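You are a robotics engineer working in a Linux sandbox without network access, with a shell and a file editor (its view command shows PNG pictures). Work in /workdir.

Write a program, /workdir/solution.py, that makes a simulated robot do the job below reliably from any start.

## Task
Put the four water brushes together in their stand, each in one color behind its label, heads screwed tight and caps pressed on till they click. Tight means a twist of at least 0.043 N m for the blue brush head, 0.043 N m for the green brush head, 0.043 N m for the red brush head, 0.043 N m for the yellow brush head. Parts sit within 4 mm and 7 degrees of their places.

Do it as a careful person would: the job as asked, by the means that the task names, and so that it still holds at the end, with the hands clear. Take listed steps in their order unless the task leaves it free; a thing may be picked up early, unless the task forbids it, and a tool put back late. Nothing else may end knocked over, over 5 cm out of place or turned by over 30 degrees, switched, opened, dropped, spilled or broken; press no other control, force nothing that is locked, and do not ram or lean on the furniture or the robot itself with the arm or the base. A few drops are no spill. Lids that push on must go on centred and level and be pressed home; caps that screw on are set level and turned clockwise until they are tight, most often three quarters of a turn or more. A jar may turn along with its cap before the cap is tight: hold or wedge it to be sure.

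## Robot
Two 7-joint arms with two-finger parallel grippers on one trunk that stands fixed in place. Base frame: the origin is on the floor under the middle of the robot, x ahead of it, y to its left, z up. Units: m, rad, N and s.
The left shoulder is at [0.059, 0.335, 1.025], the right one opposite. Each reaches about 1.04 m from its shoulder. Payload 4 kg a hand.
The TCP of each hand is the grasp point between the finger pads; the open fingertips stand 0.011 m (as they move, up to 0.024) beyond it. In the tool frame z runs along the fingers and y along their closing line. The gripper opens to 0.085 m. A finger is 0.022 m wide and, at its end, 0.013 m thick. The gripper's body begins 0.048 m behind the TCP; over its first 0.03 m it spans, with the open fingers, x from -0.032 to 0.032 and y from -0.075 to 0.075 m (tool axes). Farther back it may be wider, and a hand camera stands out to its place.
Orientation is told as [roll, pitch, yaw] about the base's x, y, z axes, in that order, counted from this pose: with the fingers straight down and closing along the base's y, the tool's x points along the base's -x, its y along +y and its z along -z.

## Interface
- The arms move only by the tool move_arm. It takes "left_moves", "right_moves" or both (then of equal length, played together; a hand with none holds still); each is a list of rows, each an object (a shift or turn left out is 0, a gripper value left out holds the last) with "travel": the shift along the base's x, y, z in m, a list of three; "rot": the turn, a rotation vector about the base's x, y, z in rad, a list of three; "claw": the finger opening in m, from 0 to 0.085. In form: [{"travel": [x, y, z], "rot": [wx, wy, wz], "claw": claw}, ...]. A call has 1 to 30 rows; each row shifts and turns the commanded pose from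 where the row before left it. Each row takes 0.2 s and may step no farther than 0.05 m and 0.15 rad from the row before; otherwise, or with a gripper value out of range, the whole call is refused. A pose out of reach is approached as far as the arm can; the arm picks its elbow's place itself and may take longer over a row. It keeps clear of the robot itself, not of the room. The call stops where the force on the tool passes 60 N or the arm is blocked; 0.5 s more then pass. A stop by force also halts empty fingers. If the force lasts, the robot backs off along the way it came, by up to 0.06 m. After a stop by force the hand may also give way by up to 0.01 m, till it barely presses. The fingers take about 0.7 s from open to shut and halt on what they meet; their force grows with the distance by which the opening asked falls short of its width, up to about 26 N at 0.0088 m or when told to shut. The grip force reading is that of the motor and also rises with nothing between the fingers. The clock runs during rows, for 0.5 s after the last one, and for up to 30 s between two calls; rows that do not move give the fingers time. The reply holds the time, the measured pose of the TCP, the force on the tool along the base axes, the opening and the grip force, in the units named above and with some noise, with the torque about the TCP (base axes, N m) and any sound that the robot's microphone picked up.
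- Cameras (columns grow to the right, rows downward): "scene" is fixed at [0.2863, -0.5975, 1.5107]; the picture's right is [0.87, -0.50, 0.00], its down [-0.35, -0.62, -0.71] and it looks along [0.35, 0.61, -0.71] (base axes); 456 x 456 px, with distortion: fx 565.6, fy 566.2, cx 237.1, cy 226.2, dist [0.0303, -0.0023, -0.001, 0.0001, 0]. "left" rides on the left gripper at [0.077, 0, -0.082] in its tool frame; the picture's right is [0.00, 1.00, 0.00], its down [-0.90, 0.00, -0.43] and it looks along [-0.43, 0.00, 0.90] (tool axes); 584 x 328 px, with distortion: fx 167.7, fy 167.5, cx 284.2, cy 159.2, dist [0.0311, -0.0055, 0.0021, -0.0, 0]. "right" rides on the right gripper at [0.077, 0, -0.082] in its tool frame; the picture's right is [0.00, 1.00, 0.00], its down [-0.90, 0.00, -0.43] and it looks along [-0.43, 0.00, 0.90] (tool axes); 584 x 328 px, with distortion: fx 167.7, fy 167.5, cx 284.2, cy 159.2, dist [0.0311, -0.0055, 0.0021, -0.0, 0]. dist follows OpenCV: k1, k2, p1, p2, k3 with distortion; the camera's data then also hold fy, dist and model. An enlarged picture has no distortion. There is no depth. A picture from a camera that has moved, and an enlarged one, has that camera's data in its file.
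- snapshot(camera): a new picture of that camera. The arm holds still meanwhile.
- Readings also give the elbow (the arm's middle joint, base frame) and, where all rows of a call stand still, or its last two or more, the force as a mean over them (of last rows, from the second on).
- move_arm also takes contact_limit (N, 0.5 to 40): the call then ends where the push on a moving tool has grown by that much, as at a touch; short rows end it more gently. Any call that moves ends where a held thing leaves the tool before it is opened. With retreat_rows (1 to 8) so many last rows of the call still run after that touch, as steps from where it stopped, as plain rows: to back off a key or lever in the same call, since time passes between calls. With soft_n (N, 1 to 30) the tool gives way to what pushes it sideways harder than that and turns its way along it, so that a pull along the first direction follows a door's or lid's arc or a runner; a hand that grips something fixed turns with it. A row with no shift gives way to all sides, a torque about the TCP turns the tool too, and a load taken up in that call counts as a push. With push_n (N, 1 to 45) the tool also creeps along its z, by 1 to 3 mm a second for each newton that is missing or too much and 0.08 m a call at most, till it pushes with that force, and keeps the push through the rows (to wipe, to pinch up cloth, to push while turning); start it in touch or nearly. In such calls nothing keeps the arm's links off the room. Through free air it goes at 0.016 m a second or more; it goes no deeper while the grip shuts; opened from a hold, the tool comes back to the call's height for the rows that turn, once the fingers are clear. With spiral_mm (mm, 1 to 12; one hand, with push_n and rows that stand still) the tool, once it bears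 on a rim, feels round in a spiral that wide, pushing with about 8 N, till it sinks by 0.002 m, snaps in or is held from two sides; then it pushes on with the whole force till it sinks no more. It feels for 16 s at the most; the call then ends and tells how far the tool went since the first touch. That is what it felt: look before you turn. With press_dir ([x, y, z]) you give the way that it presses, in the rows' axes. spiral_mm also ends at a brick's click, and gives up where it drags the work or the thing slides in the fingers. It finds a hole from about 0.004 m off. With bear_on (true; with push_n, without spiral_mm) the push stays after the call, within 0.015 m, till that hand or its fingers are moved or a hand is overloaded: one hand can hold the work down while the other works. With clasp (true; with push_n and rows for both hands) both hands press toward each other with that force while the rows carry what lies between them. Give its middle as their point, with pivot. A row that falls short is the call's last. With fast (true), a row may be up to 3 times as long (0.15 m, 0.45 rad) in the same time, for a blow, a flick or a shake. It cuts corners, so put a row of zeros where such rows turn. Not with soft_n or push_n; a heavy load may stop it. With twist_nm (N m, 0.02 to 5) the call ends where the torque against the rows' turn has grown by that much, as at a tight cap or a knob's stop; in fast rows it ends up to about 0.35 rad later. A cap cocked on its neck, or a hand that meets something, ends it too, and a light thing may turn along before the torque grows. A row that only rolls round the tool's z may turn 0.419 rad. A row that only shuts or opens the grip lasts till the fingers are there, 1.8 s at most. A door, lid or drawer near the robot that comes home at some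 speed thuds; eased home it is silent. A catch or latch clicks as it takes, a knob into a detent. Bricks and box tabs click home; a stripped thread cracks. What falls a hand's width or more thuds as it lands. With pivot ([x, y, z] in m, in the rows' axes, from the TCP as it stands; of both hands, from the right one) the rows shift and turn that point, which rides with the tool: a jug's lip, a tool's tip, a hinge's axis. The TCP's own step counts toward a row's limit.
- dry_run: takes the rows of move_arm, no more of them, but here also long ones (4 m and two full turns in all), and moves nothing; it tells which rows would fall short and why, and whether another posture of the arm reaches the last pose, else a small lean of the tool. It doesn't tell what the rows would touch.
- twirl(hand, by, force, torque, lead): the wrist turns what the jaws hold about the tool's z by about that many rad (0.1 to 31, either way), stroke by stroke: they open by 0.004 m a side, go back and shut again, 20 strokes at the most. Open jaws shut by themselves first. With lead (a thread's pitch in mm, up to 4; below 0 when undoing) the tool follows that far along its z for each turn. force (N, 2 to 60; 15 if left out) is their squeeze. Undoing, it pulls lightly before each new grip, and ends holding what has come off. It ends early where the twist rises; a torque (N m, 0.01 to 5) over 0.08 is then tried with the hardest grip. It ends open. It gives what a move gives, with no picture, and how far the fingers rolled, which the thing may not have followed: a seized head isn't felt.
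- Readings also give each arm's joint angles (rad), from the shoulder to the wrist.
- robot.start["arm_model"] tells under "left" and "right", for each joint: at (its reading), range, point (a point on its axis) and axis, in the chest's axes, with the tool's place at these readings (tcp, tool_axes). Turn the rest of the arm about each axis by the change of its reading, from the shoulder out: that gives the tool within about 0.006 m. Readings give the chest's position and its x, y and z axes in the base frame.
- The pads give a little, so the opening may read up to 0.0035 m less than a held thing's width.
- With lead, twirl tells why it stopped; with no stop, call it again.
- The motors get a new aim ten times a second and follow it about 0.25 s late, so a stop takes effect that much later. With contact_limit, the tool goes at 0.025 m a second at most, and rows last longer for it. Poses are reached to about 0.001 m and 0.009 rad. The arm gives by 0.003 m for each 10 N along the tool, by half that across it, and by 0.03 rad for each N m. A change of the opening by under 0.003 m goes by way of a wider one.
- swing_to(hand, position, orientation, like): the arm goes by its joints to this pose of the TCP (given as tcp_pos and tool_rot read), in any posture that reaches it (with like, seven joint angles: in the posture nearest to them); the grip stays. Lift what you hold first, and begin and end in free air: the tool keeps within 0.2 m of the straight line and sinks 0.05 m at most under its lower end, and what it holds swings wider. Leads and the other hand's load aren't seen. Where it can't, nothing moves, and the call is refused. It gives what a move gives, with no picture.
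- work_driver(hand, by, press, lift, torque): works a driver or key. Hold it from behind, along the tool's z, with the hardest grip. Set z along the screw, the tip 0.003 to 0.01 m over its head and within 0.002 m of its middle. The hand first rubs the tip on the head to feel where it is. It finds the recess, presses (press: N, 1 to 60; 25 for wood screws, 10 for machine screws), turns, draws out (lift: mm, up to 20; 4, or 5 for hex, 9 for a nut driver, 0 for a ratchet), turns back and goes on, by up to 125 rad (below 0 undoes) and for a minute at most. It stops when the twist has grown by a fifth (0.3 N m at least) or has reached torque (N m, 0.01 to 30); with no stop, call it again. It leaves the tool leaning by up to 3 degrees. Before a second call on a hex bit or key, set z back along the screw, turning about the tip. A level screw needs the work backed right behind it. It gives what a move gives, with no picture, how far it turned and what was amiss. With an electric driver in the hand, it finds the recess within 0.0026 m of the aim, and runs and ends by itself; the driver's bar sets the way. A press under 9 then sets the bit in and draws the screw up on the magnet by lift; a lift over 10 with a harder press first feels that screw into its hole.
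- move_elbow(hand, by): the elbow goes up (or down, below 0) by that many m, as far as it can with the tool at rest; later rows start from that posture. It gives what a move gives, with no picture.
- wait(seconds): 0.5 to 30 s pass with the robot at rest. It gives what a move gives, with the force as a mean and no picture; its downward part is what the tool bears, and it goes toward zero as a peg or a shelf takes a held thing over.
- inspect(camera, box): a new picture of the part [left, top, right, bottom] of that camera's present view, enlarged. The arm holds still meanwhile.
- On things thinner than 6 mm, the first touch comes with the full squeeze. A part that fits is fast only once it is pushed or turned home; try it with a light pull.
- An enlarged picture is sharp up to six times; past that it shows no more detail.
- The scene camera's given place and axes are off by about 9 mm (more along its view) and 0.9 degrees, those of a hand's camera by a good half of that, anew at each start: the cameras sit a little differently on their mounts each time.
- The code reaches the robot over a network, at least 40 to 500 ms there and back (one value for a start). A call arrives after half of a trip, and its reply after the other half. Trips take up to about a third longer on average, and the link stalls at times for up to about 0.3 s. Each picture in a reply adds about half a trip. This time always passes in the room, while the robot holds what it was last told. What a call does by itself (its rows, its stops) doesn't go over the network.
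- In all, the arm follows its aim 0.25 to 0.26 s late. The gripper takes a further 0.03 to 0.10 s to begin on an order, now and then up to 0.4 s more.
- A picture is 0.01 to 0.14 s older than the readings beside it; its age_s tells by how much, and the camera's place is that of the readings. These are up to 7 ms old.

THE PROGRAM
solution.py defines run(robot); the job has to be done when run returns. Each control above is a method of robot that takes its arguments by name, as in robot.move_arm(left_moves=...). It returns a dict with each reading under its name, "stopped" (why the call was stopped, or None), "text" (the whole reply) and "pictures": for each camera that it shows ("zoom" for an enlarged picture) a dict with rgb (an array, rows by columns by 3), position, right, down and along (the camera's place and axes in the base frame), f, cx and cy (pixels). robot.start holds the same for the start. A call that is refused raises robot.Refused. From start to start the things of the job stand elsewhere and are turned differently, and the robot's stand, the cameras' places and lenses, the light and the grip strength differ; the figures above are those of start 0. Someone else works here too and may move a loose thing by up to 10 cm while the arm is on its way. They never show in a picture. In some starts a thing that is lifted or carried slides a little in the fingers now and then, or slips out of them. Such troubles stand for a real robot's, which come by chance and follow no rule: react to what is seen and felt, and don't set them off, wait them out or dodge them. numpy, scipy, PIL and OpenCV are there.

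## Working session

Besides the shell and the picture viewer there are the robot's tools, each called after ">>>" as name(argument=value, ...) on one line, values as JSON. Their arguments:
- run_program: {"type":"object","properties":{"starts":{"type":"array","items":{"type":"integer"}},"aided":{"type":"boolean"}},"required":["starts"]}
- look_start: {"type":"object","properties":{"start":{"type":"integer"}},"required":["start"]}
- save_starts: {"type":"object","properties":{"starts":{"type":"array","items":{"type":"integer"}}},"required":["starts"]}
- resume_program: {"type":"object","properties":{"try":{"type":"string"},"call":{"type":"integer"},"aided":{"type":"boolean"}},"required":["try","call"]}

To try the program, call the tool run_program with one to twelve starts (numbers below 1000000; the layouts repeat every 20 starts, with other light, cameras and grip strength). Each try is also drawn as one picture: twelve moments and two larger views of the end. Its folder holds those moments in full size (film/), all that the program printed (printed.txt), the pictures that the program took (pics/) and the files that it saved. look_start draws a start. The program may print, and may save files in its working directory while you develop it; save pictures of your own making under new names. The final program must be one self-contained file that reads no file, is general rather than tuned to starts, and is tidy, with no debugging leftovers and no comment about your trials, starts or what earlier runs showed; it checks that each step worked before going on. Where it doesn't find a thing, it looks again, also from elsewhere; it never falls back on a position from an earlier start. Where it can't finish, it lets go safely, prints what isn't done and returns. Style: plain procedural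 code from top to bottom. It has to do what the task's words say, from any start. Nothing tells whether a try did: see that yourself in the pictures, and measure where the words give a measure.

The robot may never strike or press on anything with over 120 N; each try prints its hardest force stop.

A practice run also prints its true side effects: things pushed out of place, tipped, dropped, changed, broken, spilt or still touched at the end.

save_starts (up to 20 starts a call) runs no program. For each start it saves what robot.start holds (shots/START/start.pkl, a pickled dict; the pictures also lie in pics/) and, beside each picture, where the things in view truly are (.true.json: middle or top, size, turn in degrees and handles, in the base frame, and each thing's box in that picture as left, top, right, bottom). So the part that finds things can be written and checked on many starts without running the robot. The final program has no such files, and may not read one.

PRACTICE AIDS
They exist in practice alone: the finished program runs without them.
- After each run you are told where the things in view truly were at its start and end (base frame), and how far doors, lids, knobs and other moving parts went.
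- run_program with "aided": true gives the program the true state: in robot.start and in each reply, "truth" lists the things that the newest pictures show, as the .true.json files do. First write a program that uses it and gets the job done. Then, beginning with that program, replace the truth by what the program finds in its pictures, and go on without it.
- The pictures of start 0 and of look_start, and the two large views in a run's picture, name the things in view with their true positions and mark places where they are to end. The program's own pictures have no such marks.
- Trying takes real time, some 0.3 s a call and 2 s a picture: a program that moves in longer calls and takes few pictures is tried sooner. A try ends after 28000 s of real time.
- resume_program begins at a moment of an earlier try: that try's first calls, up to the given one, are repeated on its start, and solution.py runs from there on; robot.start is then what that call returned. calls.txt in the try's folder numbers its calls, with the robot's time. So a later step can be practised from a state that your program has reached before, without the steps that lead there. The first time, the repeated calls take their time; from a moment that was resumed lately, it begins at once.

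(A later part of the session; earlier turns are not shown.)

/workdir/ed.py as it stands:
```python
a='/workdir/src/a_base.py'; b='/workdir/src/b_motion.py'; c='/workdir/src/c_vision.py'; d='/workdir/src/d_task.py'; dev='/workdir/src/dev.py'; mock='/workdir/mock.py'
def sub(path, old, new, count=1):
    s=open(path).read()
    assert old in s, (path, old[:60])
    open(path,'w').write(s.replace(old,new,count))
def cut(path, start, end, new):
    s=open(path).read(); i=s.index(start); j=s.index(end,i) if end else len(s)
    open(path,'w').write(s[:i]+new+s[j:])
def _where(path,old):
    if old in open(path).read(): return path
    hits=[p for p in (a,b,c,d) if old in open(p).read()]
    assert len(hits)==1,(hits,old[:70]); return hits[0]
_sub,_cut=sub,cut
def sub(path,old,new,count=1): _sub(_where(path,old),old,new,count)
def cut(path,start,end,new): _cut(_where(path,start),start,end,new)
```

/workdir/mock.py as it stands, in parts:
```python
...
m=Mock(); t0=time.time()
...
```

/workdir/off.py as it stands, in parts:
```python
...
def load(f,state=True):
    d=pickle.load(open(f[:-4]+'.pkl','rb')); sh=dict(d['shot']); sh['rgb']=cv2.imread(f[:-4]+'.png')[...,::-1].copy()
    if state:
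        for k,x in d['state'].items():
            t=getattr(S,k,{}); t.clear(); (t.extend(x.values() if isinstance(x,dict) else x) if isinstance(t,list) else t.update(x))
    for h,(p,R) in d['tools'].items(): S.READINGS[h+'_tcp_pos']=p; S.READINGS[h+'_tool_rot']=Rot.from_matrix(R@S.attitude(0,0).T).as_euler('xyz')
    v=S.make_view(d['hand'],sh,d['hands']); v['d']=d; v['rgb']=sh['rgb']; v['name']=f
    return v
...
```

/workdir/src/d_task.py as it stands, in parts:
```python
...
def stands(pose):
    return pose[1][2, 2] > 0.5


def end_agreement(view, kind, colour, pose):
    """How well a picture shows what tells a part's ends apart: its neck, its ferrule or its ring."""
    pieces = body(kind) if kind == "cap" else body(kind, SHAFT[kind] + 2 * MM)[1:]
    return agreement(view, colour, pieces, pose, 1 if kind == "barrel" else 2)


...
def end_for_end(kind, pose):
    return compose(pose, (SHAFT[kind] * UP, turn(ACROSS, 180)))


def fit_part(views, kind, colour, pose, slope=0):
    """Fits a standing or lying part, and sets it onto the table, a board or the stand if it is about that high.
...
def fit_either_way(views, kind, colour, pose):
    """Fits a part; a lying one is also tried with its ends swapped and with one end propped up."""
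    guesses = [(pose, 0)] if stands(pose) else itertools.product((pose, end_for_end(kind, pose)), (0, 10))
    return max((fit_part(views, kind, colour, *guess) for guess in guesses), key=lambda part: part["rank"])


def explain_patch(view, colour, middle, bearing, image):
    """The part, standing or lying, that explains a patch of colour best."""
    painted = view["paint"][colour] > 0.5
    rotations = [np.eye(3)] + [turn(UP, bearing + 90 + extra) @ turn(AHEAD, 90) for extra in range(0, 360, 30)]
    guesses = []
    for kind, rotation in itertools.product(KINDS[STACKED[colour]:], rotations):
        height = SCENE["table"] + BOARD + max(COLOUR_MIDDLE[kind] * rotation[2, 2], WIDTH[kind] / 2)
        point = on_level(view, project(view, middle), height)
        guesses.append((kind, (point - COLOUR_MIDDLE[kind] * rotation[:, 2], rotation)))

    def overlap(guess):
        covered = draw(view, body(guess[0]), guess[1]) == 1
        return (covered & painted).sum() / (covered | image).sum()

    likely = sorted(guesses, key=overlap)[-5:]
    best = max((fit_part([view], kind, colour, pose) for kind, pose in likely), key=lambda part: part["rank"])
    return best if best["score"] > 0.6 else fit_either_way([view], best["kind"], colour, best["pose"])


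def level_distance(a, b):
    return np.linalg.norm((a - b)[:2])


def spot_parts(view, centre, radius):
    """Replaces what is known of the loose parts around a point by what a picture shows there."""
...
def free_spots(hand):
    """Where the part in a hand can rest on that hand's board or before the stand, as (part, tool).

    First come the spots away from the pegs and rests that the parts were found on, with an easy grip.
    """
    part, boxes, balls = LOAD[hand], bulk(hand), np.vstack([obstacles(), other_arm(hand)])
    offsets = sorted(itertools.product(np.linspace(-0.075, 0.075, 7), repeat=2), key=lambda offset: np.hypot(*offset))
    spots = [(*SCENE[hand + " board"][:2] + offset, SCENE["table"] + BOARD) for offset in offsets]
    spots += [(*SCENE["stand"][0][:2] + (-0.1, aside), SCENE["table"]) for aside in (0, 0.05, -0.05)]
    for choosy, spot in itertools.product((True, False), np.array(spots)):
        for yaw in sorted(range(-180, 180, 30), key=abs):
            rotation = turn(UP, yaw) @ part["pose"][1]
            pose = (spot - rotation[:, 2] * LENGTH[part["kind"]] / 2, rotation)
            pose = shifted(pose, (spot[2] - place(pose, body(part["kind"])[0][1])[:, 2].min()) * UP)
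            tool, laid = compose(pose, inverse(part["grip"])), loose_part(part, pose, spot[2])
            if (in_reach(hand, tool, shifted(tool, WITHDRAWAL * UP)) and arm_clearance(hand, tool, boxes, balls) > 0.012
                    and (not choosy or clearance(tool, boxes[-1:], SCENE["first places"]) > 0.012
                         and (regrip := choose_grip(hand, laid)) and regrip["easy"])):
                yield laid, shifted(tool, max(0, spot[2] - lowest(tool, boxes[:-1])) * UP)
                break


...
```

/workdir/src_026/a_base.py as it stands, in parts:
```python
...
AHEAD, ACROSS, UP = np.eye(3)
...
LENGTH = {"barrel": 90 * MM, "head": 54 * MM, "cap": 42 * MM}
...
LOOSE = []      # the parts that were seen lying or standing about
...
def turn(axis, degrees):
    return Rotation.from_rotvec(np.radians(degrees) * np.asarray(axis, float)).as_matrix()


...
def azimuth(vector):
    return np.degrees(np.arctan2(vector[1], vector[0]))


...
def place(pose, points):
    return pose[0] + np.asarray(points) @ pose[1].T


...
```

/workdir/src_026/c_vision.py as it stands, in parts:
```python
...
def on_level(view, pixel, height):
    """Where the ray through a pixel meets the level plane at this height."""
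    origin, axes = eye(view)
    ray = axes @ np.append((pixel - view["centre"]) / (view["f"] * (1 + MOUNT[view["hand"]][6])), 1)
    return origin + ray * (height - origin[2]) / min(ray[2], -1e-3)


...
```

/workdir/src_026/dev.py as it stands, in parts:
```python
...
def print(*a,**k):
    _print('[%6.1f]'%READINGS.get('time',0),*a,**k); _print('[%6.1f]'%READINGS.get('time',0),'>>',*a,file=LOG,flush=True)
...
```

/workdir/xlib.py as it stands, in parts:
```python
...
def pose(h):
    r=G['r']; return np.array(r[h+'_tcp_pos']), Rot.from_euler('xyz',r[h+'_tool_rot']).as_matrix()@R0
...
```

```bash
cd /workdir; cat mock.py
```

```text
"""usage: mock.py START [slip=P] [move=P] [slide=P] [seed=N] : runs solution.py (dev build) on a crude kinematic mock"""
import sys,os,json,glob,pickle,time,importlib.util,numpy as np,cv2,itertools
cv2.setNumThreads(1)
from scipy.spatial.transform import Rotation as Rot
start=int(sys.argv[1]); OPT=dict(slip=0,move=0,slide=0,seed=0,stand=0,prop=0,flip=0); OPT.update({a.split('=')[0]:float(a.split('=')[1]) for a in sys.argv[2:]})
out=f'/workdir/runs/m{start}'; os.makedirs(out,exist_ok=True); os.chdir(out)
for f in glob.glob('v*'): os.remove(f)
os.environ['MOCK']='1'
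sys.path.insert(0,'/workdir'); import solution as S
rng=np.random.default_rng(int(OPT['seed'])*100+start); UP=S.UP; MM=.001
RGB=dict(blue=(30,90,190),green=(35,140,60),red=(180,30,25),yellow=(200,170,20))
def box(lo,hi): return np.array(list(itertools.product(*zip(lo,hi))))
class Mock:
    class Refused(Exception): pass
    def __init__(m):
        m.start=pickle.load(open(f'/workdir/shots/{start%20}/start.pkl','rb')); m.t=0; T={}
        for f in glob.glob(f'/workdir/shots/{start%20}/pics/*.true.json'):
            for t in json.load(open(f))['things']: T[t['name']]=t
        st=T['water brush stand']; m.stand=(np.array([*st['centre'][:2],.8021]),S.turn(UP,st['yaw']))
        m.slots=dict(zip(S.COLOURS,S.SLOTS)); m.boards=[np.array([*T[n]['centre'][:2],.768]) for n in('brush barrel board','brush head board')]
        m.parts={}
        for k in S.KINDS:
            for i,c in enumerate(S.COLOURS):
                t=T.get(f'{c} brush {k}')
                if k=='barrel':
                    xy=t['centre'][:2] if t else m.boards[0][:2]+[(-.081,.027,-.027,.081)[i],(-.05,-.05,.06,.06)[i]]
                    R=S.turn(S.AHEAD,90); p=np.array([*xy,.7825])-.045*R[:,2]
                    while any(np.linalg.norm(q['pose'][0]-p)<.03 for q in m.parts.values()): p=p+[.035,0,0]
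                elif t and t['tilt']>45: R=S.turn(UP,t['yaw'])@S.turn(S.AHEAD,90); p=np.array([*t['centre'][:2],.768+S.WIDTH[k]/2])-S.LENGTH[k]/2*R[:,2]
                else: R=np.eye(3); p=np.array([*(t['centre'][:2] if t else m.boards[1][:2]+[.0,-.09+.06*i]),.768])
                m.parts[k,c]=dict(kind=k,colour=c,pose=(p,R),hand=None,seat=None,turns=0,home=False,moved=False)
        m.tool={h:(np.array(m.start[h+'_tcp_pos']),S.attitude(0,0)) for h in S.SIDE}; m.width=dict.fromkeys(S.SIDE,.085); m.heard=''; m.torque=0; m.warned=set(); m.standmoved=False
        m.mount={h:np.r_[rng.normal(0,.003,3),rng.normal(0,.005,3)] for h in S.SIDE}
    def note(m,*a): S.log('   !! MOCK',*a)
    def warn(m,key,*a):
        if key not in m.warned: m.warned.add(key); m.note('COLLISION',key,*a); print('COLLISION',round(m.t),key,*a)
    def socket(m,c,h): return S.place(m.stand,[m.slots[c],S.HOLE_Y,h-S.MOUTH['barrel']])
    def floor(m,p):
        l=S.place(S.inverse(m.stand),p)
        if abs(l[0])<.125 and abs(l[1])<.05: return .8021
        return .768 if any(abs(p[0]-b[0])<.1175 and abs(p[1]-b[1])<.14 for b in m.boards) else .76
    def held(m,h): return next((q for q in m.parts.values() if q['hand']==h),None)
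    def reply(m,stopped=None):
        r=dict(stopped=stopped,text=m.heard,time=m.t); m.heard=''
        for h in S.SIDE:
            p,R=m.tool[h]; q=m.held(h); tq=0
            if q and q['kind']=='head' and q['seat'] is not None: tq=max(0,q['turns']-1090)*.02
            r.update({h+'_tcp_pos':p.tolist(),h+'_tool_rot':Rot.from_matrix(R@S.attitude(0,0).T).as_euler('xyz').tolist(),h+'_width':m.width[h],h+'_wrist_force':[0,0,0],h+'_mean force':[0,0,0],h+'_wrist_torque':[0,0,round(tq+rng.normal(0,.02),2)],h+'_joint angles':np.radians(S.joint_angles(h,S.posture(h,m.tool[h]))).tolist()})
        r['truth']=[dict(name=f"{q['colour']} brush {q['kind']}",centre=S.place(q['pose'],S.LENGTH[q['kind']]/2*UP).round(4).tolist(),foot_top_z=0,tilt=round(S.arccos(q['pose'][1][2,2])),yaw=0) for q in m.parts.values()]+[dict(name='water brush stand',centre=m.stand[0].round(4).tolist(),yaw=round(S.azimuth(m.stand[1][:,0]),2))]
        return r
    def drop(m,q,spread):
        k=q['kind']; q['hand']=None
        for _ in range(100):
            c=S.place(q['pose'],S.LENGTH[k]/2*UP)+[*rng.normal(0,spread+_*.001,2),0]; R=S.turn(UP,rng.uniform(0,360))@S.turn(S.AHEAD,90)
            fl={m.floor(c+s*.55*S.LENGTH[k]*R[:,2]) for s in(-1,0,1)}
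            c[2]=max(fl)+(.0065 if k=='barrel' else S.WIDTH[k]/2); pose=(c-S.LENGTH[k]/2*R[:,2],R); B=S.part_balls(k,pose)
            O=np.vstack([S.part_balls(o['kind'],o['pose']) for o in m.parts.values() if o is not q])
            if len(fl)==1 and max(fl)<.8 and np.linalg.norm(B[:,None,:3]-O[:,:3],axis=2).min()>.018: break
        q['pose']=pose; m.note('dropped',k,q['colour'],c.round(3)); print('  dropped',round(m.t),k,q['colour'],c.round(3))
    def goto(m,h,pose,force=0):
        """one small step; returns a stop reason"""
        q=m.held(h); stop=None; j=S.posture(h,pose)
        if m.t>10 and not((j>S.JOINT_LOW-8)&(j<S.JOINT_HIGH+8)).all(): m.warn((h,'reach',int(m.t//20)),j.round())
        if q:
            new=S.compose(pose,q['grip']); k=q['kind']; c=q['colour']; lv=S.KINDS.index(k)
            if q['seat'] is None:
                mo=m.socket(c,S.MOUTH[k]); off=np.linalg.norm((new[0]-mo)[:2]); ready=lv==0 or m.parts[S.KINDS[lv-1],c]['seat'] is not None
                if ready and off<.006 and new[0][2]<mo[2] and new[1][2,2]>.9:
                    if off<(.003 if force==8 else .001): q['seat']=0; m.note('entered',k,c,'off',round(off*1e3,2),'lean',round(S.arccos(new[1][2,2]),1))
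                    else: pose=S.shifted(pose,(mo[2]-new[0][2])*UP); stop='touch'; m.note('on rim',k,c,round(off*1e3,2))
                else:
                    low=S.place(new,S.body(k)[0][1]); gap=low[:,2].min()-m.floor(low[low[:,2].argmin()])
                    if gap<-.0005: pose=S.shifted(pose,-(gap+.0004)*UP); stop='touch'
            if q['seat'] is not None:
                if k=='head': q['turns']=max(0,q['turns']-np.degrees(S.rotvec(pose[1]@m.tool[h][1].T)[2]))
                if k=='cap' and force>=4 and not q['home'] and new[0][2]<m.socket(c,S.SEAT[k]+.003)[2]: q['home']=True; m.heard='heard: snap'
                low=m.socket(c,{'barrel':0,'head':S.SEAT[k]+.0056*max(0,1-q['turns']/1090),'cap':S.SEAT[k]+.0025*(not q['home'])}[k])[2]
                if new[0][2]<low: pose=S.shifted(pose,(low-new[0][2])*UP); stop='touch'
                if new[0][2]>m.socket(c,S.MOUTH[k])[2] and q['turns']<20: q['seat']=None
                if k=='head' and q['turns']>1093: q['home']=True; stop='twist' if S.rotvec(pose[1]@m.tool[h][1].T)[2]<0 else None
            q['pose']=S.compose(pose,q['grip'])
            if q['seat'] is not None: q['pose']=(np.array([*m.socket(c,0)[:2],q['pose'][0][2]]),m.stand[1])
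            elif q['pose'][0][2]>.8:
                d=np.linalg.norm(pose[0]-m.tool[h][0])
                if rng.random()<OPT['slip']*d/.4: m.drop(q,.03); m.width[h]=0.; stop='lost'
                elif rng.random()<OPT['slide']*d/.4:
                    piv=.015*UP; R=S.turn(S.ACROSS,rng.normal(0,5)); q['grip']=(piv+R@(q['grip'][0]-piv)+[rng.normal(0,.002),0,rng.normal(0,.002)],R@q['grip'][1]); m.note('slid'); print('  slid',round(m.t))
        m.tool[h]=pose; boxes=S.hand_boxes(m.width[h])
        for o in m.parts.values():
            if o is q: continue
            d=np.linalg.norm(o['pose'][0]-pose[0])
            if d<.12 and o['seat'] is None and not o['hand'] and not o['moved'] and not q:
                o['moved']=True
                if rng.random()<OPT['move']:
                    for _ in range(50):
                        new=S.shifted(o['pose'],rng.uniform(.02,.1)*S.direction(rng.uniform(0,360))); B=S.part_balls(o['kind'],new)
                        O=np.vstack([S.part_balls(x['kind'],x['pose']) for x in m.parts.values() if x is not o])
                        if all(m.floor(b)==.768 for b in B[:,:3]) and np.linalg.norm(B[:,None,:3]-O[:,:3],axis=2).min()>.03:
                            o['pose']=S.shifted(new,-.008*UP*(o['kind']=='barrel' and new[0][2]>.78)); m.note('moved',o['kind'],o['colour']); print('  moved',round(m.t),o['kind'],o['colour']); break
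            if d<.3:
                B=S.part_balls(o['kind'],o['pose']); room=S.clearance(pose,boxes,B)
                if room<-.003: m.warn((h,o['kind'],o['colour']),round(room*1e3,1)); stop=stop or 'hit'
                if q and q['seat'] is None and (o['colour']!=q['colour'] or o['seat'] is None):
                    A=S.part_balls(q['kind'],q['pose'])
                    if (np.linalg.norm(A[:,None,:3]-B[:,:3],axis=2)-A[:,None,3]-B[:,3]).min()<-.003: m.warn((q['kind'],q['colour'],o['kind'],o['colour']))
        if S.clearance(pose,boxes,S.arm_balls(S.OTHER[h],m.tool[S.OTHER[h]]))<0: m.warn(('hands',int(m.t//20)))
        pts=S.place(pose,np.vstack([box(*b) for b in boxes]))
        for p in pts[pts[:,2]<.8021]:
            if p[2]<m.floor(p)-.001: m.warn((h,'floor',int(m.t//20)),p.round(3)); stop=stop or 'hit'
        if OPT['stand'] and not m.standmoved and m.t>OPT['stand'] and not any(x['hand'] and x['seat'] is not None for x in m.parts.values()) and all(np.linalg.norm(t[0]-m.stand[0])>.15 for t in m.tool.values()):
            m.standmoved=True; d=np.array([-.07,.01,0]); m.stand=S.shifted(m.stand,d); print('  stand moved',round(m.t))
            for o in m.parts.values():
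                if o['seat'] is not None: o['pose']=S.shifted(o['pose'],d)
        return stop
    def claw(m,h,w):
        q=m.held(h); m.t+=.7; T=m.tool[h]
        if q and w>m.width[h]:
            q['hand']=None
            if q['seat'] is None:
                low=S.place(q['pose'],S.body(q['kind'])[0][1]); gap=low[:,2].min()-m.floor(q['pose'][0])
                if gap>.012: m.drop(q,.01)
            elif q['kind']=='barrel': q['pose']=(m.socket(q['colour'],0),m.stand[1]); q['home']=True
        elif not q and w<.01:
            for o in m.parts.values():
                L=S.compose(S.inverse(T),o['pose']); pts=S.place(L,np.outer(np.linspace(.001,{'barrel':.08,'head':.022,'cap':.041}[o['kind']],40),UP))
                ins=(abs(pts[:,0])<.011)&(abs(pts[:,1])<m.width[h]/2)&(pts[:,2]>-.014)&(pts[:,2]<.0235)
                if ins.sum()>2 and abs(L[1][1,2])<.7:
                    c=pts[ins].mean(0); ax=L[1][:,2]; R=Rot.align_vectors([S.unit(ax*[1,0,1])],[ax])[0].as_matrix()
                    o['grip']=(c*[1,0,1]+R@(L[0]-c),R@L[1]); o['hand']=h; o['moved']=True; w=S.WIDTH[o['kind']]; m.note('gripped',o['kind'],o['colour'],(c*1e3).round(1)); break
        elif q: w=m.width[h]
        m.width[h]=w
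    def move_arm(m,left_moves=None,right_moves=None,pivot=None,fast=False,contact_limit=None,push_n=None,press_dir=None,twist_nm=None,spiral_mm=None,**kw):
        h='left' if left_moves else 'right'; rows=left_moves or right_moves; stop=None
        if not 1<=len(rows)<=30: raise m.Refused('rows')
        piv=None if pivot is None else np.array(pivot)@m.tool[h][1]
        for r in rows:
            tr=np.array(r.get('travel',[0,0,0.]),float); ro=np.array(r.get('rot',[0,0,0.]),float)
            if np.linalg.norm(tr)>(.15 if fast else .05) or np.linalg.norm(ro)>(.45 if fast else .15): raise m.Refused('row too long')
            if 'claw' in r: m.claw(h,r['claw'])
            if push_n: tr=tr+np.array(press_dir)*(.0032 if not spiral_mm else .01)
            n=int(max(np.linalg.norm(tr)/(.002 if contact_limit or push_n else .01),np.linalg.norm(ro)/(.03 if twist_nm else .2)))+1
            m.t+=max(.2,np.linalg.norm(tr)/.025*bool(contact_limit))
            for _ in range(n):
                p,R=m.tool[h]; R2=Rot.from_rotvec(ro/n).as_matrix()@R; p2=p+tr/n+(0 if piv is None else R@piv-R2@piv)
                s=m.goto(h,(p2,R2),push_n or 0)
                if s=='lost' or s=='twist' and twist_nm or s in('touch','hit') and contact_limit: stop=s; break
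            if stop: break
        m.t+=.7; return m.reply(stop)
    def swing_to(m,hand,position,orientation,like):
        a=S.posture(hand,m.tool[hand]); goal=(np.array(position),Rot.from_euler('xyz',orientation).as_matrix()@S.attitude(0,0)); b=S.posture(hand,goal); stop=None
        for j in np.linspace(a,b,int(abs(b-a).max()/3)+2)[1:]:
            if m.goto(hand,S.pose_at(hand,j))=='lost': stop='lost'; break
        m.t+=1.1+.05*abs(b-a).max(); return m.reply(stop)
    def wait(m,seconds): m.t+=seconds+.2; return m.reply()
    def inspect(m,camera,box):
        lens=m.start['pictures'][camera]; z=584/(box[2]-box[0]); told=S.compose(m.tool[camera],(S.CAMERA_PLACE,S.CAMERA_AXES)); mt=m.mount[camera]
        true=S.compose(told,(mt[:3],Rot.from_rotvec(mt[3:]).as_matrix())); f=lens['f']*z; c=(np.array([lens['cx'],lens['cy']])-box[:2])*z
        im=np.full((328*2,584*2,3),(120,118,105),np.uint8); inv=S.inverse(true)
        def poly(P,col):
            L=S.place(inv,P)
            if L[:,2].max()<.012: return
            if L[:,2].min()<.01:
                A,B=L[L[:,2]>=.01],L[L[:,2]<.01]; L=np.vstack([A]+[a+(b-a)*(a[2]-.01)/(a[2]-b[2]) for a in A[::max(1,len(A)//8)] for b in B[::max(1,len(B)//8)]])
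            px=2*(c+f*L[:,:2]/L[:,2:])+.5
            cv2.fillConvexPoly(im,np.round(cv2.convexHull(np.clip(px,-30000,30000).astype(np.float32))*16).astype(np.int32),col,shift=4)
        for b in m.boards: poly(b+globals()['box']((-.1175,-.14,-.008),(.1175,.14,0)),(105,107,108))
        bx=globals()['box']; poly(S.place(m.stand,bx((-.125,-.05,-.042),(.125,.05,0))),(80,52,35)); poly(S.place(m.stand,bx((-.12,-.046,0),(.12,-.017,0))),(160,160,150))
        for col,s in m.slots.items():
            poly(S.place(m.stand,S.ring(0,*S.LABEL)+[s,S.LABEL_Y,0]),RGB[col]); poly(S.place(m.stand,S.ring(0,.0095,.007,.003)+[s,S.HOLE_Y,0]),(15,10,8))
        L=[]
        for q in m.parts.values():
            above=max(0,.8021-q['pose'][0][2])*(q['seat'] is not None); lv=S.KINDS.index(q['kind'])
            covered=lv<2 and m.parts[S.KINDS[lv+1],q['colour']]['seat'] is not None
            for k,(cl,P) in enumerate(S.body(q['kind'],above)):
                if not(covered and k==1): L.append((S.place(q['pose'],P),tuple(int(x*(1,.85,.95)[lv]) for x in RGB[q['colour']]) if cl else (170,170,165)))
        for h in S.SIDE:
            for b in S.hand_boxes(m.width[h])[:7 if h==camera else None]: L.append((S.place(m.tool[h],bx(*(b+[[.0005]*3,[-.0005]*3]))),(35,35,35)))
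        for P,col in sorted(L,key=lambda x:-np.linalg.norm(x[0].mean(0)-true[0])): poly(P,col)
        im=cv2.GaussianBlur(cv2.resize(im,(584,328),interpolation=cv2.INTER_AREA),(0,0),.6); im=np.clip(im+rng.normal(0,1.5,im.shape),0,255).astype(np.uint8)
        m.t+=.3; return dict(stopped=None,text='',pictures=dict(zoom=dict(rgb=im,position=told[0],right=told[1][:,0],down=told[1][:,1],along=told[1][:,2],f=f,cx=c[0],cy=c[1])))
m=Mock(); t0=time.time()
for (k,c),q in m.parts.items():
    if k=='barrel' and OPT['prop']:
        mid=S.place(q['pose'],.045*UP); R=S.turn(UP,rng.uniform(-40,40)+180*rng.integers(2))@S.turn(S.AHEAD,90+OPT['prop']*rng.choice([-1,1]))
        pose=(mid-.045*R[:,2],R); q['pose']=S.shifted(pose,(.768-S.place(pose,S.body(k)[0][1])[:,2].min())*UP)
if OPT['flip']:
    _f=S.fit_either_way; N=[0]
    def f(views,kind,colour,pose):
        r=_f(views,kind,colour,pose); N[0]+=1
        if N[0]<3: r['pose']=S.end_for_end(kind,r['pose'])
        return r
    S.fit_either_way=f
if OPT['prop'] or OPT['flip']:
    _c=S.complete; S.complete=lambda k,c: _c(k,c) if k=='barrel' else None
try: S.run(m)
finally:
    ok=sum(q['seat'] is not None and (q['home'] or q['turns']>1092) for q in m.parts.values())
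    print('MOCK',start,'home',ok,'sim %.0f s'%m.t,'cpu %.0f s'%(time.time()-t0),'calls',S.DEV['calls'],'pics',S.DEV['n'])
```

```bash
cd /workdir && cat > e.py <<'EOF'
from ed import *
sub(d,'''def end_agreement(view, kind, colour, pose):''','''def lying(bearing):
    """The rotation of a part that lies level with its upper end toward the bearing."""
    return turn(UP, bearing + 90) @ turn(AHEAD, 90)


def end_agreement(view, kind, colour, pose):''')
sub(d,"[turn(UP, bearing + 90 + extra) @ turn(AHEAD, 90) for extra in range(0, 360, 30)]","[lying(bearing + extra) for extra in range(0, 360, 30)]")
sub(d,'''    for choosy, spot in itertools.product((True, False), np.array(spots)):
        for yaw in sorted(range(-180, 180, 30), key=abs):
            rotation = turn(UP, yaw) @ part["pose"][1]
''','''    resting = part["pose"][1] if stands(part["pose"]) else lying(azimuth(part["pose"][1][:, 2]))
    for choosy, spot in itertools.product((True, False), np.array(spots)):
        for yaw in sorted(range(-180, 180, 30), key=abs):
            rotation = turn(UP, yaw) @ resting
''')
EOF
python e.py && ./build.sh d_task.py dev.py && export OMP_NUM_THREADS=1 OPENBLAS_NUM_THREADS=1 && (timeout 520 python mock.py 7 prop=16 > v/m7.txt 2>&1 & timeout 520 python mock.py 18 flip=1 > v/m18.txt 2>&1; wait); tail -n 20 v/m7.txt v/m18.txt | cut -c1-200
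```

```text
==> v/m7.txt <==
COLLISION 194 ('left', 'floor', 9) [0.373 0.319 0.766]
[ 197.3] yellow barrel: it was laid down for a better grip
[ 319.6] red barrel: it was laid down for a better grip
COLLISION 435 ('left', 'floor', 21) [0.447 0.284 0.766]
[ 438.1] green barrel: it was laid down for a better grip
[ 608.5] Not done: blue head, green head, red head, yellow head, blue cap, green cap, red cap, yellow cap
MOCK 7 home 4 sim 608 s cpu 44 s calls 343 pics 67

==> v/m18.txt <==
[ 450.8] Not done: blue head, green head, red head, yellow head, blue cap, green cap, red cap, yellow cap
MOCK 18 home 4 sim 451 s cpu 36 s calls 251 pics 55
```

```bash
cd /workdir && grep -n -B12 -A4 "COLLISION" runs/m7/log.txt | cut -c1-220 | head -60
python - <<'EOF'
from ed import *
sub(mock,'''        r=_f(views,kind,colour,pose); N[0]+=1
        if N[0]<3: r['pose']=S.end_for_end(kind,r['pose'])
''','''        r=_f(views,kind,colour,pose)
        if len(views)==2 and not any(q['moved'] and q['colour']==colour and q.get('flipped') for q in m.parts.values()):
            r['pose']=S.end_for_end(kind,r['pose'])
            if np.linalg.norm(r['pose'][0]-pose[0])<.0025: m.parts[kind,colour]['flipped']=True
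        return r
    def g(views,kind,colour,pose):
        pass
''')
EOF
grep -n -A14 "OPT\['flip'\]:" mock.py | head -30
```

```text
138-[ 180.2]    VIEW v021_approach_left skew [0.0, 0.0, 0.0]
139-[ 180.2]    # colour_share (0.0s) (1, 0.99)
140-[ 180.2]    # fit_either_way (0.7s) ('shift', [0.0, -0.0, 0.1], 'barrel yellow mid [431.0, 307.0, 783.4] axis [0.16, -0.95, -0.28] floor 8.0 score 0.99 true ([0.431, 0.307, 0.7833], 0, 106, 0)')
141-[ 183.4] 88 move_arm ['fetch', 'close_on'] left 6 {'contact_limit': 4} p [0.4306 0.3061 0.7997] yaw -261 tilt 18 F [0, 0, 0] M [0, 0, -0.0] w 0.033 j [0.3, 0.6, -0.0, 2.0, 0.5, 0.7, 0.7]  ['']
142-[ 183.4]    !! MOCK gripped barrel yellow [ 0.8  0.  15.9]
143-[ 185.0] 89 move_arm ['close_on', 'set_opening'] left 1 {} p [0.4306 0.3061 0.7997] yaw -261 tilt 18 F [0, 0, 0] M [0, 0, -0.02] w 0.018000000000000002 j [0.3, 0.6, -0.0, 2.0, 0.5, 0.7, 0.7]  ['']
144-[ 186.5] 90 move_arm ['mount', 'fetch'] left 4 {} p [0.4306 0.3061 0.8297] yaw -261 tilt 18 F [0, 0, 0] M [0, 0, 0.01] w 0.018000000000000002 j [0.3, 0.5, -0.0, 2.0, 0.4, 0.8, 0.7]  ['']
145-[ 186.5]    # choose_grip (0.0s) ('left', 'tried', 0, ([385.4, 272.1, 782.7], 'yaw', -250, 'tilt', 35, 'at', 51.8, 'open', 37.5, 'makeshift', False, 'peg', None, 'room', 6.8))
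146-[ 186.5]    # choose_grip (0.0s) ('left', 'tried', 0, ([382.2, 320.7, 783.1], 'yaw', -80, 'tilt', -43, 'at', 51.7, 'open', 33.0, 'makeshift', False, 'peg', None, 'room', 22.1))
147-[ 187.6] 91 move_arm ['put_down', 'travel'] left 2 {} p [0.4306 0.3061 0.8748] yaw -261 tilt 18 F [0, 0, 0] M [0, 0, -0.02] w 0.018000000000000002 j [0.3, 0.5, -0.0, 2.0, 0.4, 0.9, 0.8]  ['']
148-[ 190.1] 92 swing_to ['swing_between', 'swing'] left 0 {} p [0.3805 0.3308 0.8604] yaw -260 tilt 2 F [0, 0, 0] M [0, 0, 0.01] w 0.018000000000000002 j [0.0, 0.3, -0.0, 2.2, 0.1, 0.6, 1.3]  ['']
149-[ 192.3] 93 move_arm ['put_down', 'travel'] left 2 {'contact_limit': 6} p [0.3805 0.3308 0.8217] yaw -260 tilt 2 F [0, 0, 0] M [0, 0, -0.02] w 0.018000000000000002 j [0.0, 0.4, -0.0, 2.2, 0.1, 0.5, 1.3]  ['']
150:[ 192.3]    !! MOCK COLLISION ('left', 'floor', 9) [0.373 0.319 0.766]
151-[ 194.4] 94 move_arm ['aim', 'put_down'] left 7 {'contact_limit': 3} p [0.3805 0.3308 0.7901] yaw -260 tilt 2 F [0, 0, 0] M [0, 0, 0.0] w 0.018000000000000002 j [0.0, 0.5, -0.0, 2.3, 0.1, 0.4, 1.3] STOP touch ['']
152-[ 196.0] 95 move_arm ['let_go', 'set_opening'] left 1 {} p [0.3805 0.3308 0.7901] yaw -260 tilt 2 F [0, 0, 0] M [0, 0, -0.01] w 0.033 j [0.0, 0.5, -0.0, 2.3, 0.1, 0.4, 1.3]  ['']
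153-[ 197.3] 96 move_arm ['put_down', 'let_go'] left 3 {} p [0.3805 0.3308 0.8451] yaw -260 tilt 2 F [0, 0, 0] M [0, 0, 0.02] w 0.033 j [0.0, 0.4, -0.0, 2.2, 0.1, 0.6, 1.3]  ['']
154-[ 197.3]    # put_down (0.8s) barrel yellow mid [381.0, 327.4, 774.5] axis [0.17, -0.99, 0.0] floor 8.0 score 1.00 true ([0.3811, 0.3271, 0.7742], 0, 90, 0)
--
390-[ 421.0] 223 inspect ['picture', 'picture'] left {'camera': 'left', 'box': [196, 126, 377, 228]} 
391-[ 421.0]    VIEW v044_approach_left skew [0.0, 0.0, 0.0]
392-[ 421.0]    # colour_share (0.0s) (1, 1.0)
393-[ 421.0]    # fit_either_way (0.7s) ('shift', [-0.0, -0.0, 0.0], 'barrel green mid [379.0, 196.0, 783.3] axis [-0.01, 0.96, -0.28] floor 8.0 score 1.00 true ([0.379, 0.196, 0.7833], 0, 106, 0)')
394-[ 424.2] 224 move_arm ['fetch', 'close_on'] left 6 {'contact_limit': 4} p [0.3785 0.1968 0.7997] yaw -269 tilt -18 F [0, 0, 0] M [0, 0, -0.02] w 0.033 j [0.1, 0.5, -0.0, 2.3, -0.9, 0.4, 2.3]  ['']
395-[ 424.2]    !! MOCK gripped barrel green [-0.8  0.  15.9]
396-[ 425.8] 225 move_arm ['close_on', 'set_opening'] left 1 {} p [0.3785 0.1968 0.7997] yaw -269 tilt -18 F [0, 0, 0] M [0, 0, 0.0] w 0.018000000000000002 j [0.1, 0.5, -0.0, 2.3, -0.9, 0.4, 2.3]  ['']
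397-[ 427.3] 226 move_arm ['mount', 'fetch'] left 4 {} p [0.3785 0.1968 0.8297] yaw -269 tilt -18 F [0, 0, 0] M [0, 0, 0.03] w 0.018000000000000002 j [0.1, 0.4, -0.0, 2.3, -0.7, 0.5, 2.1]  ['']
398-[ 427.3]    # choose_grip (0.1s) ('left', 'tried', 0, ([456.0, 284.1, 783.1], 'yaw', -270, 'tilt', -43, 'at', 51.7, 'open', 33.0, 'makeshift', False, 'peg', None, 'room', 36.9))
399-[ 428.4] 227 move_arm ['put_down', 'travel'] left 2 {} p [0.3785 0.1968 0.8748] yaw -269 tilt -18 F [0, 0, 0] M [0, 0, 0.02] w 0.018000000000000002 j [0.1, 0.3, -0.0, 2.2, -0.6, 0.6, 1.9]  ['']
400-[ 430.9] 228 swing_to ['swing_between', 'swing'] left 0 {} p [0.4561 0.2739 0.8604] yaw -270 tilt -2 F [0, 0, 0] M [0, 0, -0.02] w 0.018000000000000002 j [0.1, 0.5, -0.0, 1.9, -0.1, 0.7, 1.5]  ['']
401-[ 433.1] 229 move_arm ['put_down', 'travel'] left 2 {'contact_limit': 6} p [0.4561 0.2739 0.8217] yaw -270 tilt -2 F [0, 0, 0] M [0, 0, 0.02] w 0.018000000000000002 j [0.1, 0.5, -0.0, 2.0, -0.1, 0.6, 1.5]  ['']
402:[ 433.1]    !! MOCK COLLISION ('left', 'floor', 21) [0.447 0.284 0.766]
403-[ 435.2] 230 move_arm ['aim', 'put_down'] left 7 {'contact_limit': 3} p [0.4561 0.2739 0.7902] yaw -270 tilt -2 F [0, 0, 0] M [0, 0, 0.01] w 0.018000000000000002 j [0.1, 0.6, -0.0, 2.0, -0.1, 0.5, 1.5] STOP touch [''
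404-[ 436.8] 231 move_arm ['let_go', 'set_opening'] left 1 {} p [0.4561 0.2739 0.7902] yaw -270 tilt -2 F [0, 0, 0] M [0, 0, 0.03] w 0.033 j [0.1, 0.6, -0.0, 2.0, -0.1, 0.5, 1.5]  ['']
405-[ 438.1] 232 move_arm ['put_down', 'let_go'] left 3 {} p [0.4561 0.2739 0.8452] yaw -270 tilt -2 F [0, 0, 0] M [0, 0, -0.01] w 0.033 j [0.1, 0.5, -0.0, 2.0, -0.1, 0.7, 1.5]  ['']
406-[ 438.1]    # put_down (0.2s) barrel green mid [456.0, 277.4, 774.5] axis [-0.01, 1.0, 0.0] floor 8.0 score 1.00 true ([0.456, 0.2777, 0.7742], 0, 90, 0)
186:if OPT['flip']:
187-    _f=S.fit_either_way; N=[0]
188-    def f(views,kind,colour,pose):
189-        r=_f(views,kind,colour,pose)
190-        if len(views)==2 and not any(q['moved'] and q['colour']==colour and q.get('flipped') for q in m.parts.values()):
191-            r['pose']=S.end_for_end(kind,r['pose'])
192-            if np.linalg.norm(r['pose'][0]-pose[0])<.0025: m.parts[kind,colour]['flipped']=True
193-        return r
194-    def g(views,kind,colour,pose):
195-        pass
196-        return r
197-    S.fit_either_way=f
198:if OPT['prop'] or OPT['flip']:
199-    _c=S.complete; S.complete=lambda k,c: _c(k,c) if k=='barrel' else None
200-try: S.run(m)
201-finally:
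202-    ok=sum(q['seat'] is not None and (q['home'] or q['turns']>1092) for q in m.parts.values())
203-    print('MOCK',start,'home',ok,'sim %.0f s'%m.t,'cpu %.0f s'%(time.time()-t0),'calls',S.DEV['calls'],'pics',S.DEV['n'])
```

```bash
cd /workdir && python - <<'EOF'
from ed import *
cut(mock,"if OPT['flip']:\n    _f","if OPT['prop'] or","""if OPT['flip']:
    def wrong(r):
        q=m.parts[r['kind'],r['colour']]
        if r['kind']=='barrel' and 'grip' not in q and r['pose'][1][:,2]@q['pose'][1][:,2]>0: r['pose']=S.end_for_end('barrel',r['pose'])
        return r
    _f,_e=S.fit_either_way,S.explain_patch
    S.fit_either_way=lambda *a: wrong(_f(*a)); S.explain_patch=lambda *a: wrong(_e(*a))
""")
EOF
export OMP_NUM_THREADS=1 OPENBLAS_NUM_THREADS=1 && (timeout 520 python mock.py 7 prop=25 > v/m7.txt 2>&1 & timeout 520 python mock.py 18 flip=1 > v/m18.txt 2>&1; wait); tail -n 30 v/m7.txt v/m18.txt | cut -c1-200
```

```text
==> v/m7.txt <==
COLLISION 188 ('left', 'floor', 9) [0.454 0.269 0.766]
[ 191.7] yellow barrel: it was laid down for a better grip
COLLISION 222 ('left', 'barrel', 'blue') -3.8
COLLISION 224 ('left', 'barrel', 'yellow') -7.3
[ 227.5] yellow barrel: the fingers did not get hold of it
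[ 289.8] yellow barrel: it was laid down for a better grip
COLLISION 401 ('left', 'floor', 20) [0.451 0.282 0.767]
[ 404.4] red barrel: it was laid down for a better grip
COLLISION 503 ('left', 'floor', 25) [0.452 0.284 0.767]
[ 506.9] green barrel: it was laid down for a better grip
[ 664.9] Not done: blue head, green head, red head, yellow head, blue cap, green cap, red cap, yellow cap
MOCK 7 home 4 sim 665 s cpu 46 s calls 372 pics 72

==> v/m18.txt <==
[ 183.0] blue barrel: it is held by the wrong end
COLLISION 207 ('left', 'floor', 10) [0.58  0.244 0.766]
[ 210.3] blue barrel: it was laid down for a better grip
[ 345.3] green barrel: it is held by the wrong end
COLLISION 369 ('left', 'floor', 18) [0.563 0.251 0.766]
[ 372.4] green barrel: it was laid down for a better grip
[ 493.2] red barrel: it is held by the wrong end
COLLISION 518 ('left', 'floor', 25) [0.58  0.244 0.766]
[ 521.5] red barrel: it was laid down for a better grip
[ 645.7] yellow barrel: it is held by the wrong end
COLLISION 664 ('left', 'floor', 33) [0.572 0.331 0.766]
[ 668.0] yellow barrel: it was laid down for a better grip
[ 782.5] Not done: blue head, green head, red head, yellow head, blue cap, green cap, red cap, yellow cap
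MOCK 18 home 4 sim 783 s cpu 56 s calls 434 pics 85
```

```bash
cd /workdir && cat off.py; cat surv_test.py; ls runs | head -80; ls runs/*022* | head
```

```text
import sys,pickle,glob,numpy as np,cv2,os,copy
sys.path.insert(0,'/workdir')
import solution as S
from scipy.spatial.transform import Rotation as Rot
np.set_printoptions(precision=3,suppress=True,linewidth=220)
def load(f,state=True):
    d=pickle.load(open(f[:-4]+'.pkl','rb')); sh=dict(d['shot']); sh['rgb']=cv2.imread(f[:-4]+'.png')[...,::-1].copy()
    if state:
        for k,x in d['state'].items():
            t=getattr(S,k,{}); t.clear(); (t.extend(x.values() if isinstance(x,dict) else x) if isinstance(t,list) else t.update(x))
    for h,(p,R) in d['tools'].items(): S.READINGS[h+'_tcp_pos']=p; S.READINGS[h+'_tool_rot']=Rot.from_matrix(R@S.attitude(0,0).T).as_euler('xyz')
    v=S.make_view(d['hand'],sh,d['hands']); v['d']=d; v['rgb']=sh['rgb']; v['name']=f
    return v
def overlay(v,items,gamma=.7,scale=1):
    im=(255*(v['rgb']/255.)**gamma).astype(np.uint8); im=cv2.resize(im,None,fx=scale,fy=scale,interpolation=cv2.INTER_CUBIC)
    for pieces,pose,col in items:
        P=[(c,S.place(pose,p)) for c,p in pieces]; px=[S.project(v,p) for _,p in P]; m=S.draw(v,pieces,pose)
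        for w in (1,2):
            b,n=S.outline(m,px,w)
            for q in b@np.vstack(px):
                x,y=((q+.5)*scale-.5).round().astype(int); im[y:y+1,x:x+1]=col
    return im
def save(ims,cols,f='/workdir/v/a.png'):
    H=max(i.shape[0] for i in ims); W=max(i.shape[1] for i in ims); M=np.zeros((H*((len(ims)+cols-1)//cols),W*cols,3),np.uint8)
    for k,i in enumerate(ims): M[k//cols*H:k//cols*H+i.shape[0],k%cols*W:k%cols*W+i.shape[1]]=i
    cv2.imwrite(f,M[...,::-1])
S.ROBOT['left shoulder']=np.array([.0609,.3353,1.025]); S.ROBOT['right shoulder']=np.array([.0583,-.3351,1.025])
for h in S.SIDE: S.READINGS[h+'_width']=.03
from off import *
import time
cv2.setNumThreads(1)
files=sorted(f for p in sys.argv[1:] for f in glob.glob(p))
for f in files:
    v=load(f); S.LOOSE.clear(); T=v['d']['truth']
    centre=S.on_level(v,np.array([292,164.]),.77); t0=time.time()
    found=S.spot_parts(v,centre,.18 if 'survey' in f else .03); out=[]; used=set()
    for c in S.COLOURS:
        for k in S.KINDS[S.STACKED[c]:]:
            t=T.get(f'{c} brush {k}')
            if not t or S.level_distance(np.array(t['centre']),centre)>(.17 if 'survey' in f else .025): continue
            q=S.project(v,np.array(t['centre']))
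            if not(0<q[0]<584 and 0<q[1]<328): continue
            near=[(S.level_distance(S.place(p['pose'],S.LENGTH[p['kind']]/2*S.UP),np.array(t['centre'])),i) for i,p in enumerate(found) if p['colour']==c]
            if near and min(near)[0]<.04:
                e,i=min(near); used.add(i); p=found[i]; out.append('%s%s%s %.0f/%.2f'%(c[0],k[0],'' if p['kind']==k else '='+p['kind'],e*1e3,p['score']))
            else: out.append(f'{c[0]}{k[0]} MISSED')
    print(f[5:].replace('_start','.'),'%.0fs'%(time.time()-t0),'; '.join(out),'| false',['%s%s %.2f'%(p['colour'][0],p['kind'][0],p['score']) for i,p in enumerate(found) if i not in used])
002_start1
003_start4
004_start4
005_start4
006_start4
007_start4
008_start4
009_start4
010_start4
011_start4
012_start4
012_start5
012_start7
013_start4
014_start4
014_start5
015_start0
015_start1
015_start11
015_start4
015_start5
015_start7
016_start11
017_start11
018_start10
018_start11
018_start12
018_start13
018_start14
018_start15
018_start16
018_start2
018_start3
018_start6
018_start8
018_start9
019_start0
019_start1
019_start12
019_start13
019_start14
019_start16
019_start17
019_start18
019_start19
019_start4
019_start5
019_start7
020_start21
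020_start22
020_start23
020_start26
020_start28
020_start29
020_start30
020_start31
020_start32
020_start35
020_start38
020_start40
021_start4
022_start43
022_start44
022_start45
022_start47
022_start51
022_start52
022_start53
022_start54
022_start55
022_start56
022_start57
022_start59
023_start160
023_start161
023_start162
023_start163
023_start164
023_start165
023_start166
runs/022_start43:
calls.txt
film
film.png
log.txt
pics
printed.txt
solution.py
v001_find_stand_left.pkl
v001_find_stand_left.png
```

```bash
cd /workdir && ./build.sh d_task.py && cat > t7.py <<'EOF'
from off import *
import time
cv2.setNumThreads(1)
files=sorted(f for p in sys.argv[1:] for f in glob.glob(p))
_few=S.fit_either_way; CUR={}
def few(views,kind,colour,pose):
    r=_few(views,kind,colour,pose)
    old=S.fit_part(views,kind,colour,pose)
    T=CUR['T']; t=T.get(f'{colour} brush {kind}')
    mid=S.place(r['pose'],S.LENGTH[kind]/2*S.UP)
    ds={k:S.level_distance(mid,np.array(T[f'{colour} brush {k}']['centre'])) for k in S.KINDS if f'{colour} brush {k}' in T}
    k=min(ds,key=ds.get) if ds else None
    CUR['n']+=1
    if r['score']>0.3 and r['score']>old['score']+0.02 or r['score']<old['score']-0.05:
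        print(CUR['f'][5:],colour,kind,'old %.2f new %.2f'%(old['score'],r['score']),'slope %.0f'%np.degrees(np.arcsin(r['pose'][1][2,2])),'flipped' if r['pose'][1][:,2]@pose[1][:,2]<0 else '','true',k,k and round(ds[k]*1e3),flush=True)
    return r
S.fit_either_way=few; CUR['n']=0; t0=time.time()
for f in files:
    v=load(f); S.LOOSE.clear(); CUR['T']=v['d']['truth']; CUR['f']=f
    centre=S.on_level(v,np.array([292,164.]),.77)
    S.spot_parts(v,centre,.18 if 'survey' in f else .08)
print(len(files),'views',CUR['n'],'fallbacks %.0f s'%(time.time()-t0))
EOF
export OMP_NUM_THREADS=1 OPENBLAS_NUM_THREADS=1; (timeout 560 python t7.py 'runs/020*/v*survey*.png' 'runs/022*/v*survey*.png' > v/t7a.txt 2>&1 & timeout 560 python t7.py 'runs/022*/v*examine*.png' > v/t7b.txt 2>&1; wait); cat v/t7a.txt v/t7b.txt | cut -c1-160 | head -80
```

```text
020_start23/v017_survey_right.png green head old 0.48 new 0.59 slope -0 flipped true head 27
020_start29/v009_survey_left.png red head old 0.12 new 0.30 slope -3  true barrel 209
020_start32/v016_survey_right.png yellow cap old 0.46 new 0.48 slope -11 flipped true cap 25
020_start40/v009_survey_left.png red head old 0.39 new 0.30 slope -1 flipped true barrel 120
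020_start40/v017_survey_right.png red cap old 0.18 new 0.31 slope -23 flipped true head 114
020_start40/v079_survey_right.png blue head old 0.43 new 0.53 slope -0 flipped true head 19
020_start40/v080_survey_right.png red cap old 0.15 new 0.35 slope -12 flipped true barrel 58
020_start40/v087_survey_left.png red cap old 0.05 new 0.36 slope -3 flipped true barrel 275
020_start40/v089_survey_left.png red cap old 0.30 new 0.32 slope -0 flipped true barrel 610
020_start40/v089_survey_left.png red cap old 0.28 new 0.31 slope -8  true barrel 460
020_start40/v089_survey_left.png yellow cap old 0.05 new -0.04 slope -0 flipped true barrel 575
020_start40/v099_survey_right.png red cap old 0.27 new 0.36 slope -20  true cap 303
020_start40/v101_survey_right.png red cap old 0.35 new 0.41 slope -13 flipped true barrel 113
020_start40/v101_survey_right.png red cap old 0.12 new 0.31 slope -7 flipped true barrel 209
020_start40/v104_survey_left.png red cap old 0.27 new 0.22 slope -0 flipped true barrel 526
020_start40/v104_survey_left.png red cap old 0.34 new 0.49 slope -23  true barrel 382
020_start40/v104_survey_left.png red cap old 0.34 new 0.36 slope -12  true barrel 516
020_start40/v106_survey_right.png red cap old 0.30 new 0.37 slope -16  true barrel 178
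022_start43/v017_survey_right.png green head old 0.47 new 0.54 slope -3 flipped true head 30
022_start44/v070_survey_right.png yellow head old 0.58 new 0.74 slope -15  true barrel 15
022_start59/v074_survey_right.png red cap old 0.27 new 0.32 slope -17  true barrel 142
022_start59/v075_survey_right.png red cap old 0.16 new 0.39 slope -18  true barrel 331
022_start59/v075_survey_right.png yellow cap old 0.25 new 0.39 slope -23  true barrel 313
022_start59/v075_survey_right.png yellow cap old 0.17 new 0.36 slope 31  true barrel 367
77 views 247 fallbacks 206 s
022_start44/v019_examine_left.png blue barrel old 0.35 new 0.51 slope 9  true barrel 54
022_start47/v028_examine_left.png blue head old 0.37 new 0.73 slope -24 flipped true barrel 44
022_start51/v048_examine_right.png red head old 0.03 new 0.35 slope -35 flipped true head 24
022_start52/v033_examine_left.png red cap old 0.17 new 0.11 slope -0 flipped true barrel 364
022_start53/v019_examine_left.png blue barrel old 0.34 new 0.49 slope 13  true barrel 49
022_start56/v018_examine_left.png blue barrel old 0.35 new 0.47 slope 13  true barrel 51
022_start57/v047_examine_right.png green head old 0.35 new 0.41 slope 19  true cap 57
022_start57/v072_examine_right.png red cap old 0.31 new 0.33 slope -12  true cap 14
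022_start59/v047_examine_right.png red head old 0.26 new 0.42 slope -3  true head 63
022_start59/v061_examine_right.png yellow cap old 0.30 new 0.37 slope -0 flipped true cap 14
300 views 36 fallbacks 183 s
```

```bash
cd /workdir && cat > e.py <<'EOF'
from ed import *
sub(d,'''    return best if best["score"] > 0.6 else fit_either_way([view], best["kind"], colour, best["pose"])
''','''    refitted = best if best["score"] > 0.6 else fit_either_way([view], best["kind"], colour, best["pose"])
    return refitted if refitted["score"] > 0.6 else best
''')
EOF
python e.py && ./build.sh d_task.py dev.py && awk 'length>120{print FILENAME": "FNR}' src/[abcd]_*.py; export OMP_NUM_THREADS=1 OPENBLAS_NUM_THREADS=1; (timeout 560 python mock.py 7 prop=16 seed=1 > v/m7.txt 2>&1 & timeout 560 python mock.py 18 slip=0.15 move=0.2 slide=0.2 > v/m18.txt 2>&1; wait); tail -n 30 v/m7.txt v/m18.txt | cut -c1-200
```

```text
==> v/m7.txt <==
COLLISION 195 ('left', 'floor', 9) [0.448 0.253 0.766]
[ 198.7] yellow barrel: it was laid down for a better grip
COLLISION 389 ('left', 'floor', 19) [0.467 0.246 0.766]
[ 393.1] green barrel: it was laid down for a better grip
[ 556.0] Not done: blue head, green head, red head, yellow head, blue cap, green cap, red cap, yellow cap
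MOCK 7 home 4 sim 556 s cpu 32 s calls 311 pics 63

==> v/m18.txt <==
COLLISION 201 ('left', 'floor', 10) [0.637 0.222 0.766]
[ 204.5] blue barrel: it was laid down for a better grip
  moved 344 barrel red
  moved 488 head green
  dropped 504 head yellow [ 0.504 -0.317  0.776]
[ 510.0] yellow head: it left the fingers
[ 583.4] yellow head: it needs another grip to be turned
  dropped 732 head red [ 0.512 -0.029  0.768]
[ 738.1] red head: it left the fingers
[ 763.1] red head: the right hand finds no grip on it
[ 792.8] red head: the left hand finds no grip on it
[ 822.1] red head: the right hand finds no grip on it
[ 846.8] red head: the right hand finds no grip on it
[ 875.1] red head: the left hand finds no grip on it
[ 909.3] red head: the right hand finds no grip on it
[ 934.1] red head: the right hand finds no grip on it
[ 964.2] red head: the left hand finds no grip on it
[ 993.5] red head: the right hand finds no grip on it
[1444.3] red head: the right hand finds no grip on it
[1469.2] red head: the right hand finds no grip on it
[1499.3] red head: the left hand finds no grip on it
[1532.5] red head: the right hand finds no grip on it
[1557.4] red head: the right hand finds no grip on it
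[1587.4] red head: the left hand finds no grip on it
[1620.6] red head: the right hand finds no grip on it
[1645.5] red head: the right hand finds no grip on it
[1675.6] red head: the left hand finds no grip on it
[1708.8] red head: the right hand finds no grip on it
[1730.1] Not done: red head, red cap
MOCK 18 home 10 sim 1730 s cpu 134 s calls 930 pics 169
```

```bash
cd /workdir && grep -n "fit_stand" runs/m18/log.txt | tail -1 | cut -c1-250; grep -n -A3 "spot_parts" runs/m18/log.txt | awk -F: '$1>0' | grep -a "head red" | tail -3 | cut -c1-220; ls runs/m18/*examine* | tail -4; grep -n "put_down\|dropped" runs/m18/log.txt | grep "#\|!!" | cut -c1-200
```

```text
1786:[1722.5]    # fit_stand (0.1s) (True, [0.99], [559.0, -0.9, 802.1], 111.0, [0.559, -0.001, 0.8021], np.float64(111.0))
1724-        head red mid [512.1, -29.1, 767.9] axis [0.38, -0.92, 0.0] floor 0.0 score 1.00 true ([0.5121, -0.029, 0.768], 0, 90, 0)
1749-        head red mid [512.2, -29.0, 767.9] axis [0.39, -0.92, 0.0] floor 0.0 score 0.99 true ([0.5121, -0.029, 0.768], 0, 90, 0)
1754-        head red mid [512.2, -29.0, 767.9] axis [0.39, -0.92, 0.0] floor 0.0 score 1.00 true ([0.5121, -0.029, 0.768], 0, 90, 0)
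runs/m18/v164_examine_right.pkl
runs/m18/v164_examine_right.png
runs/m18/v165_examine_right.pkl
runs/m18/v165_examine_right.png
174:[ 204.5]    # put_down (0.7s) barrel blue mid [646.3, 232.9, 774.5] axis [-0.0, 1.0, 0.0] floor 8.0 score 1.00 true ([0.6463, 0.231, 0.7822], 0, 91, 0)
498:[ 503.6]    !! MOCK dropped head yellow [ 0.504 -0.317  0.776]
714:[ 732.5]    !! MOCK dropped head red [ 0.512 -0.029  0.768]
```

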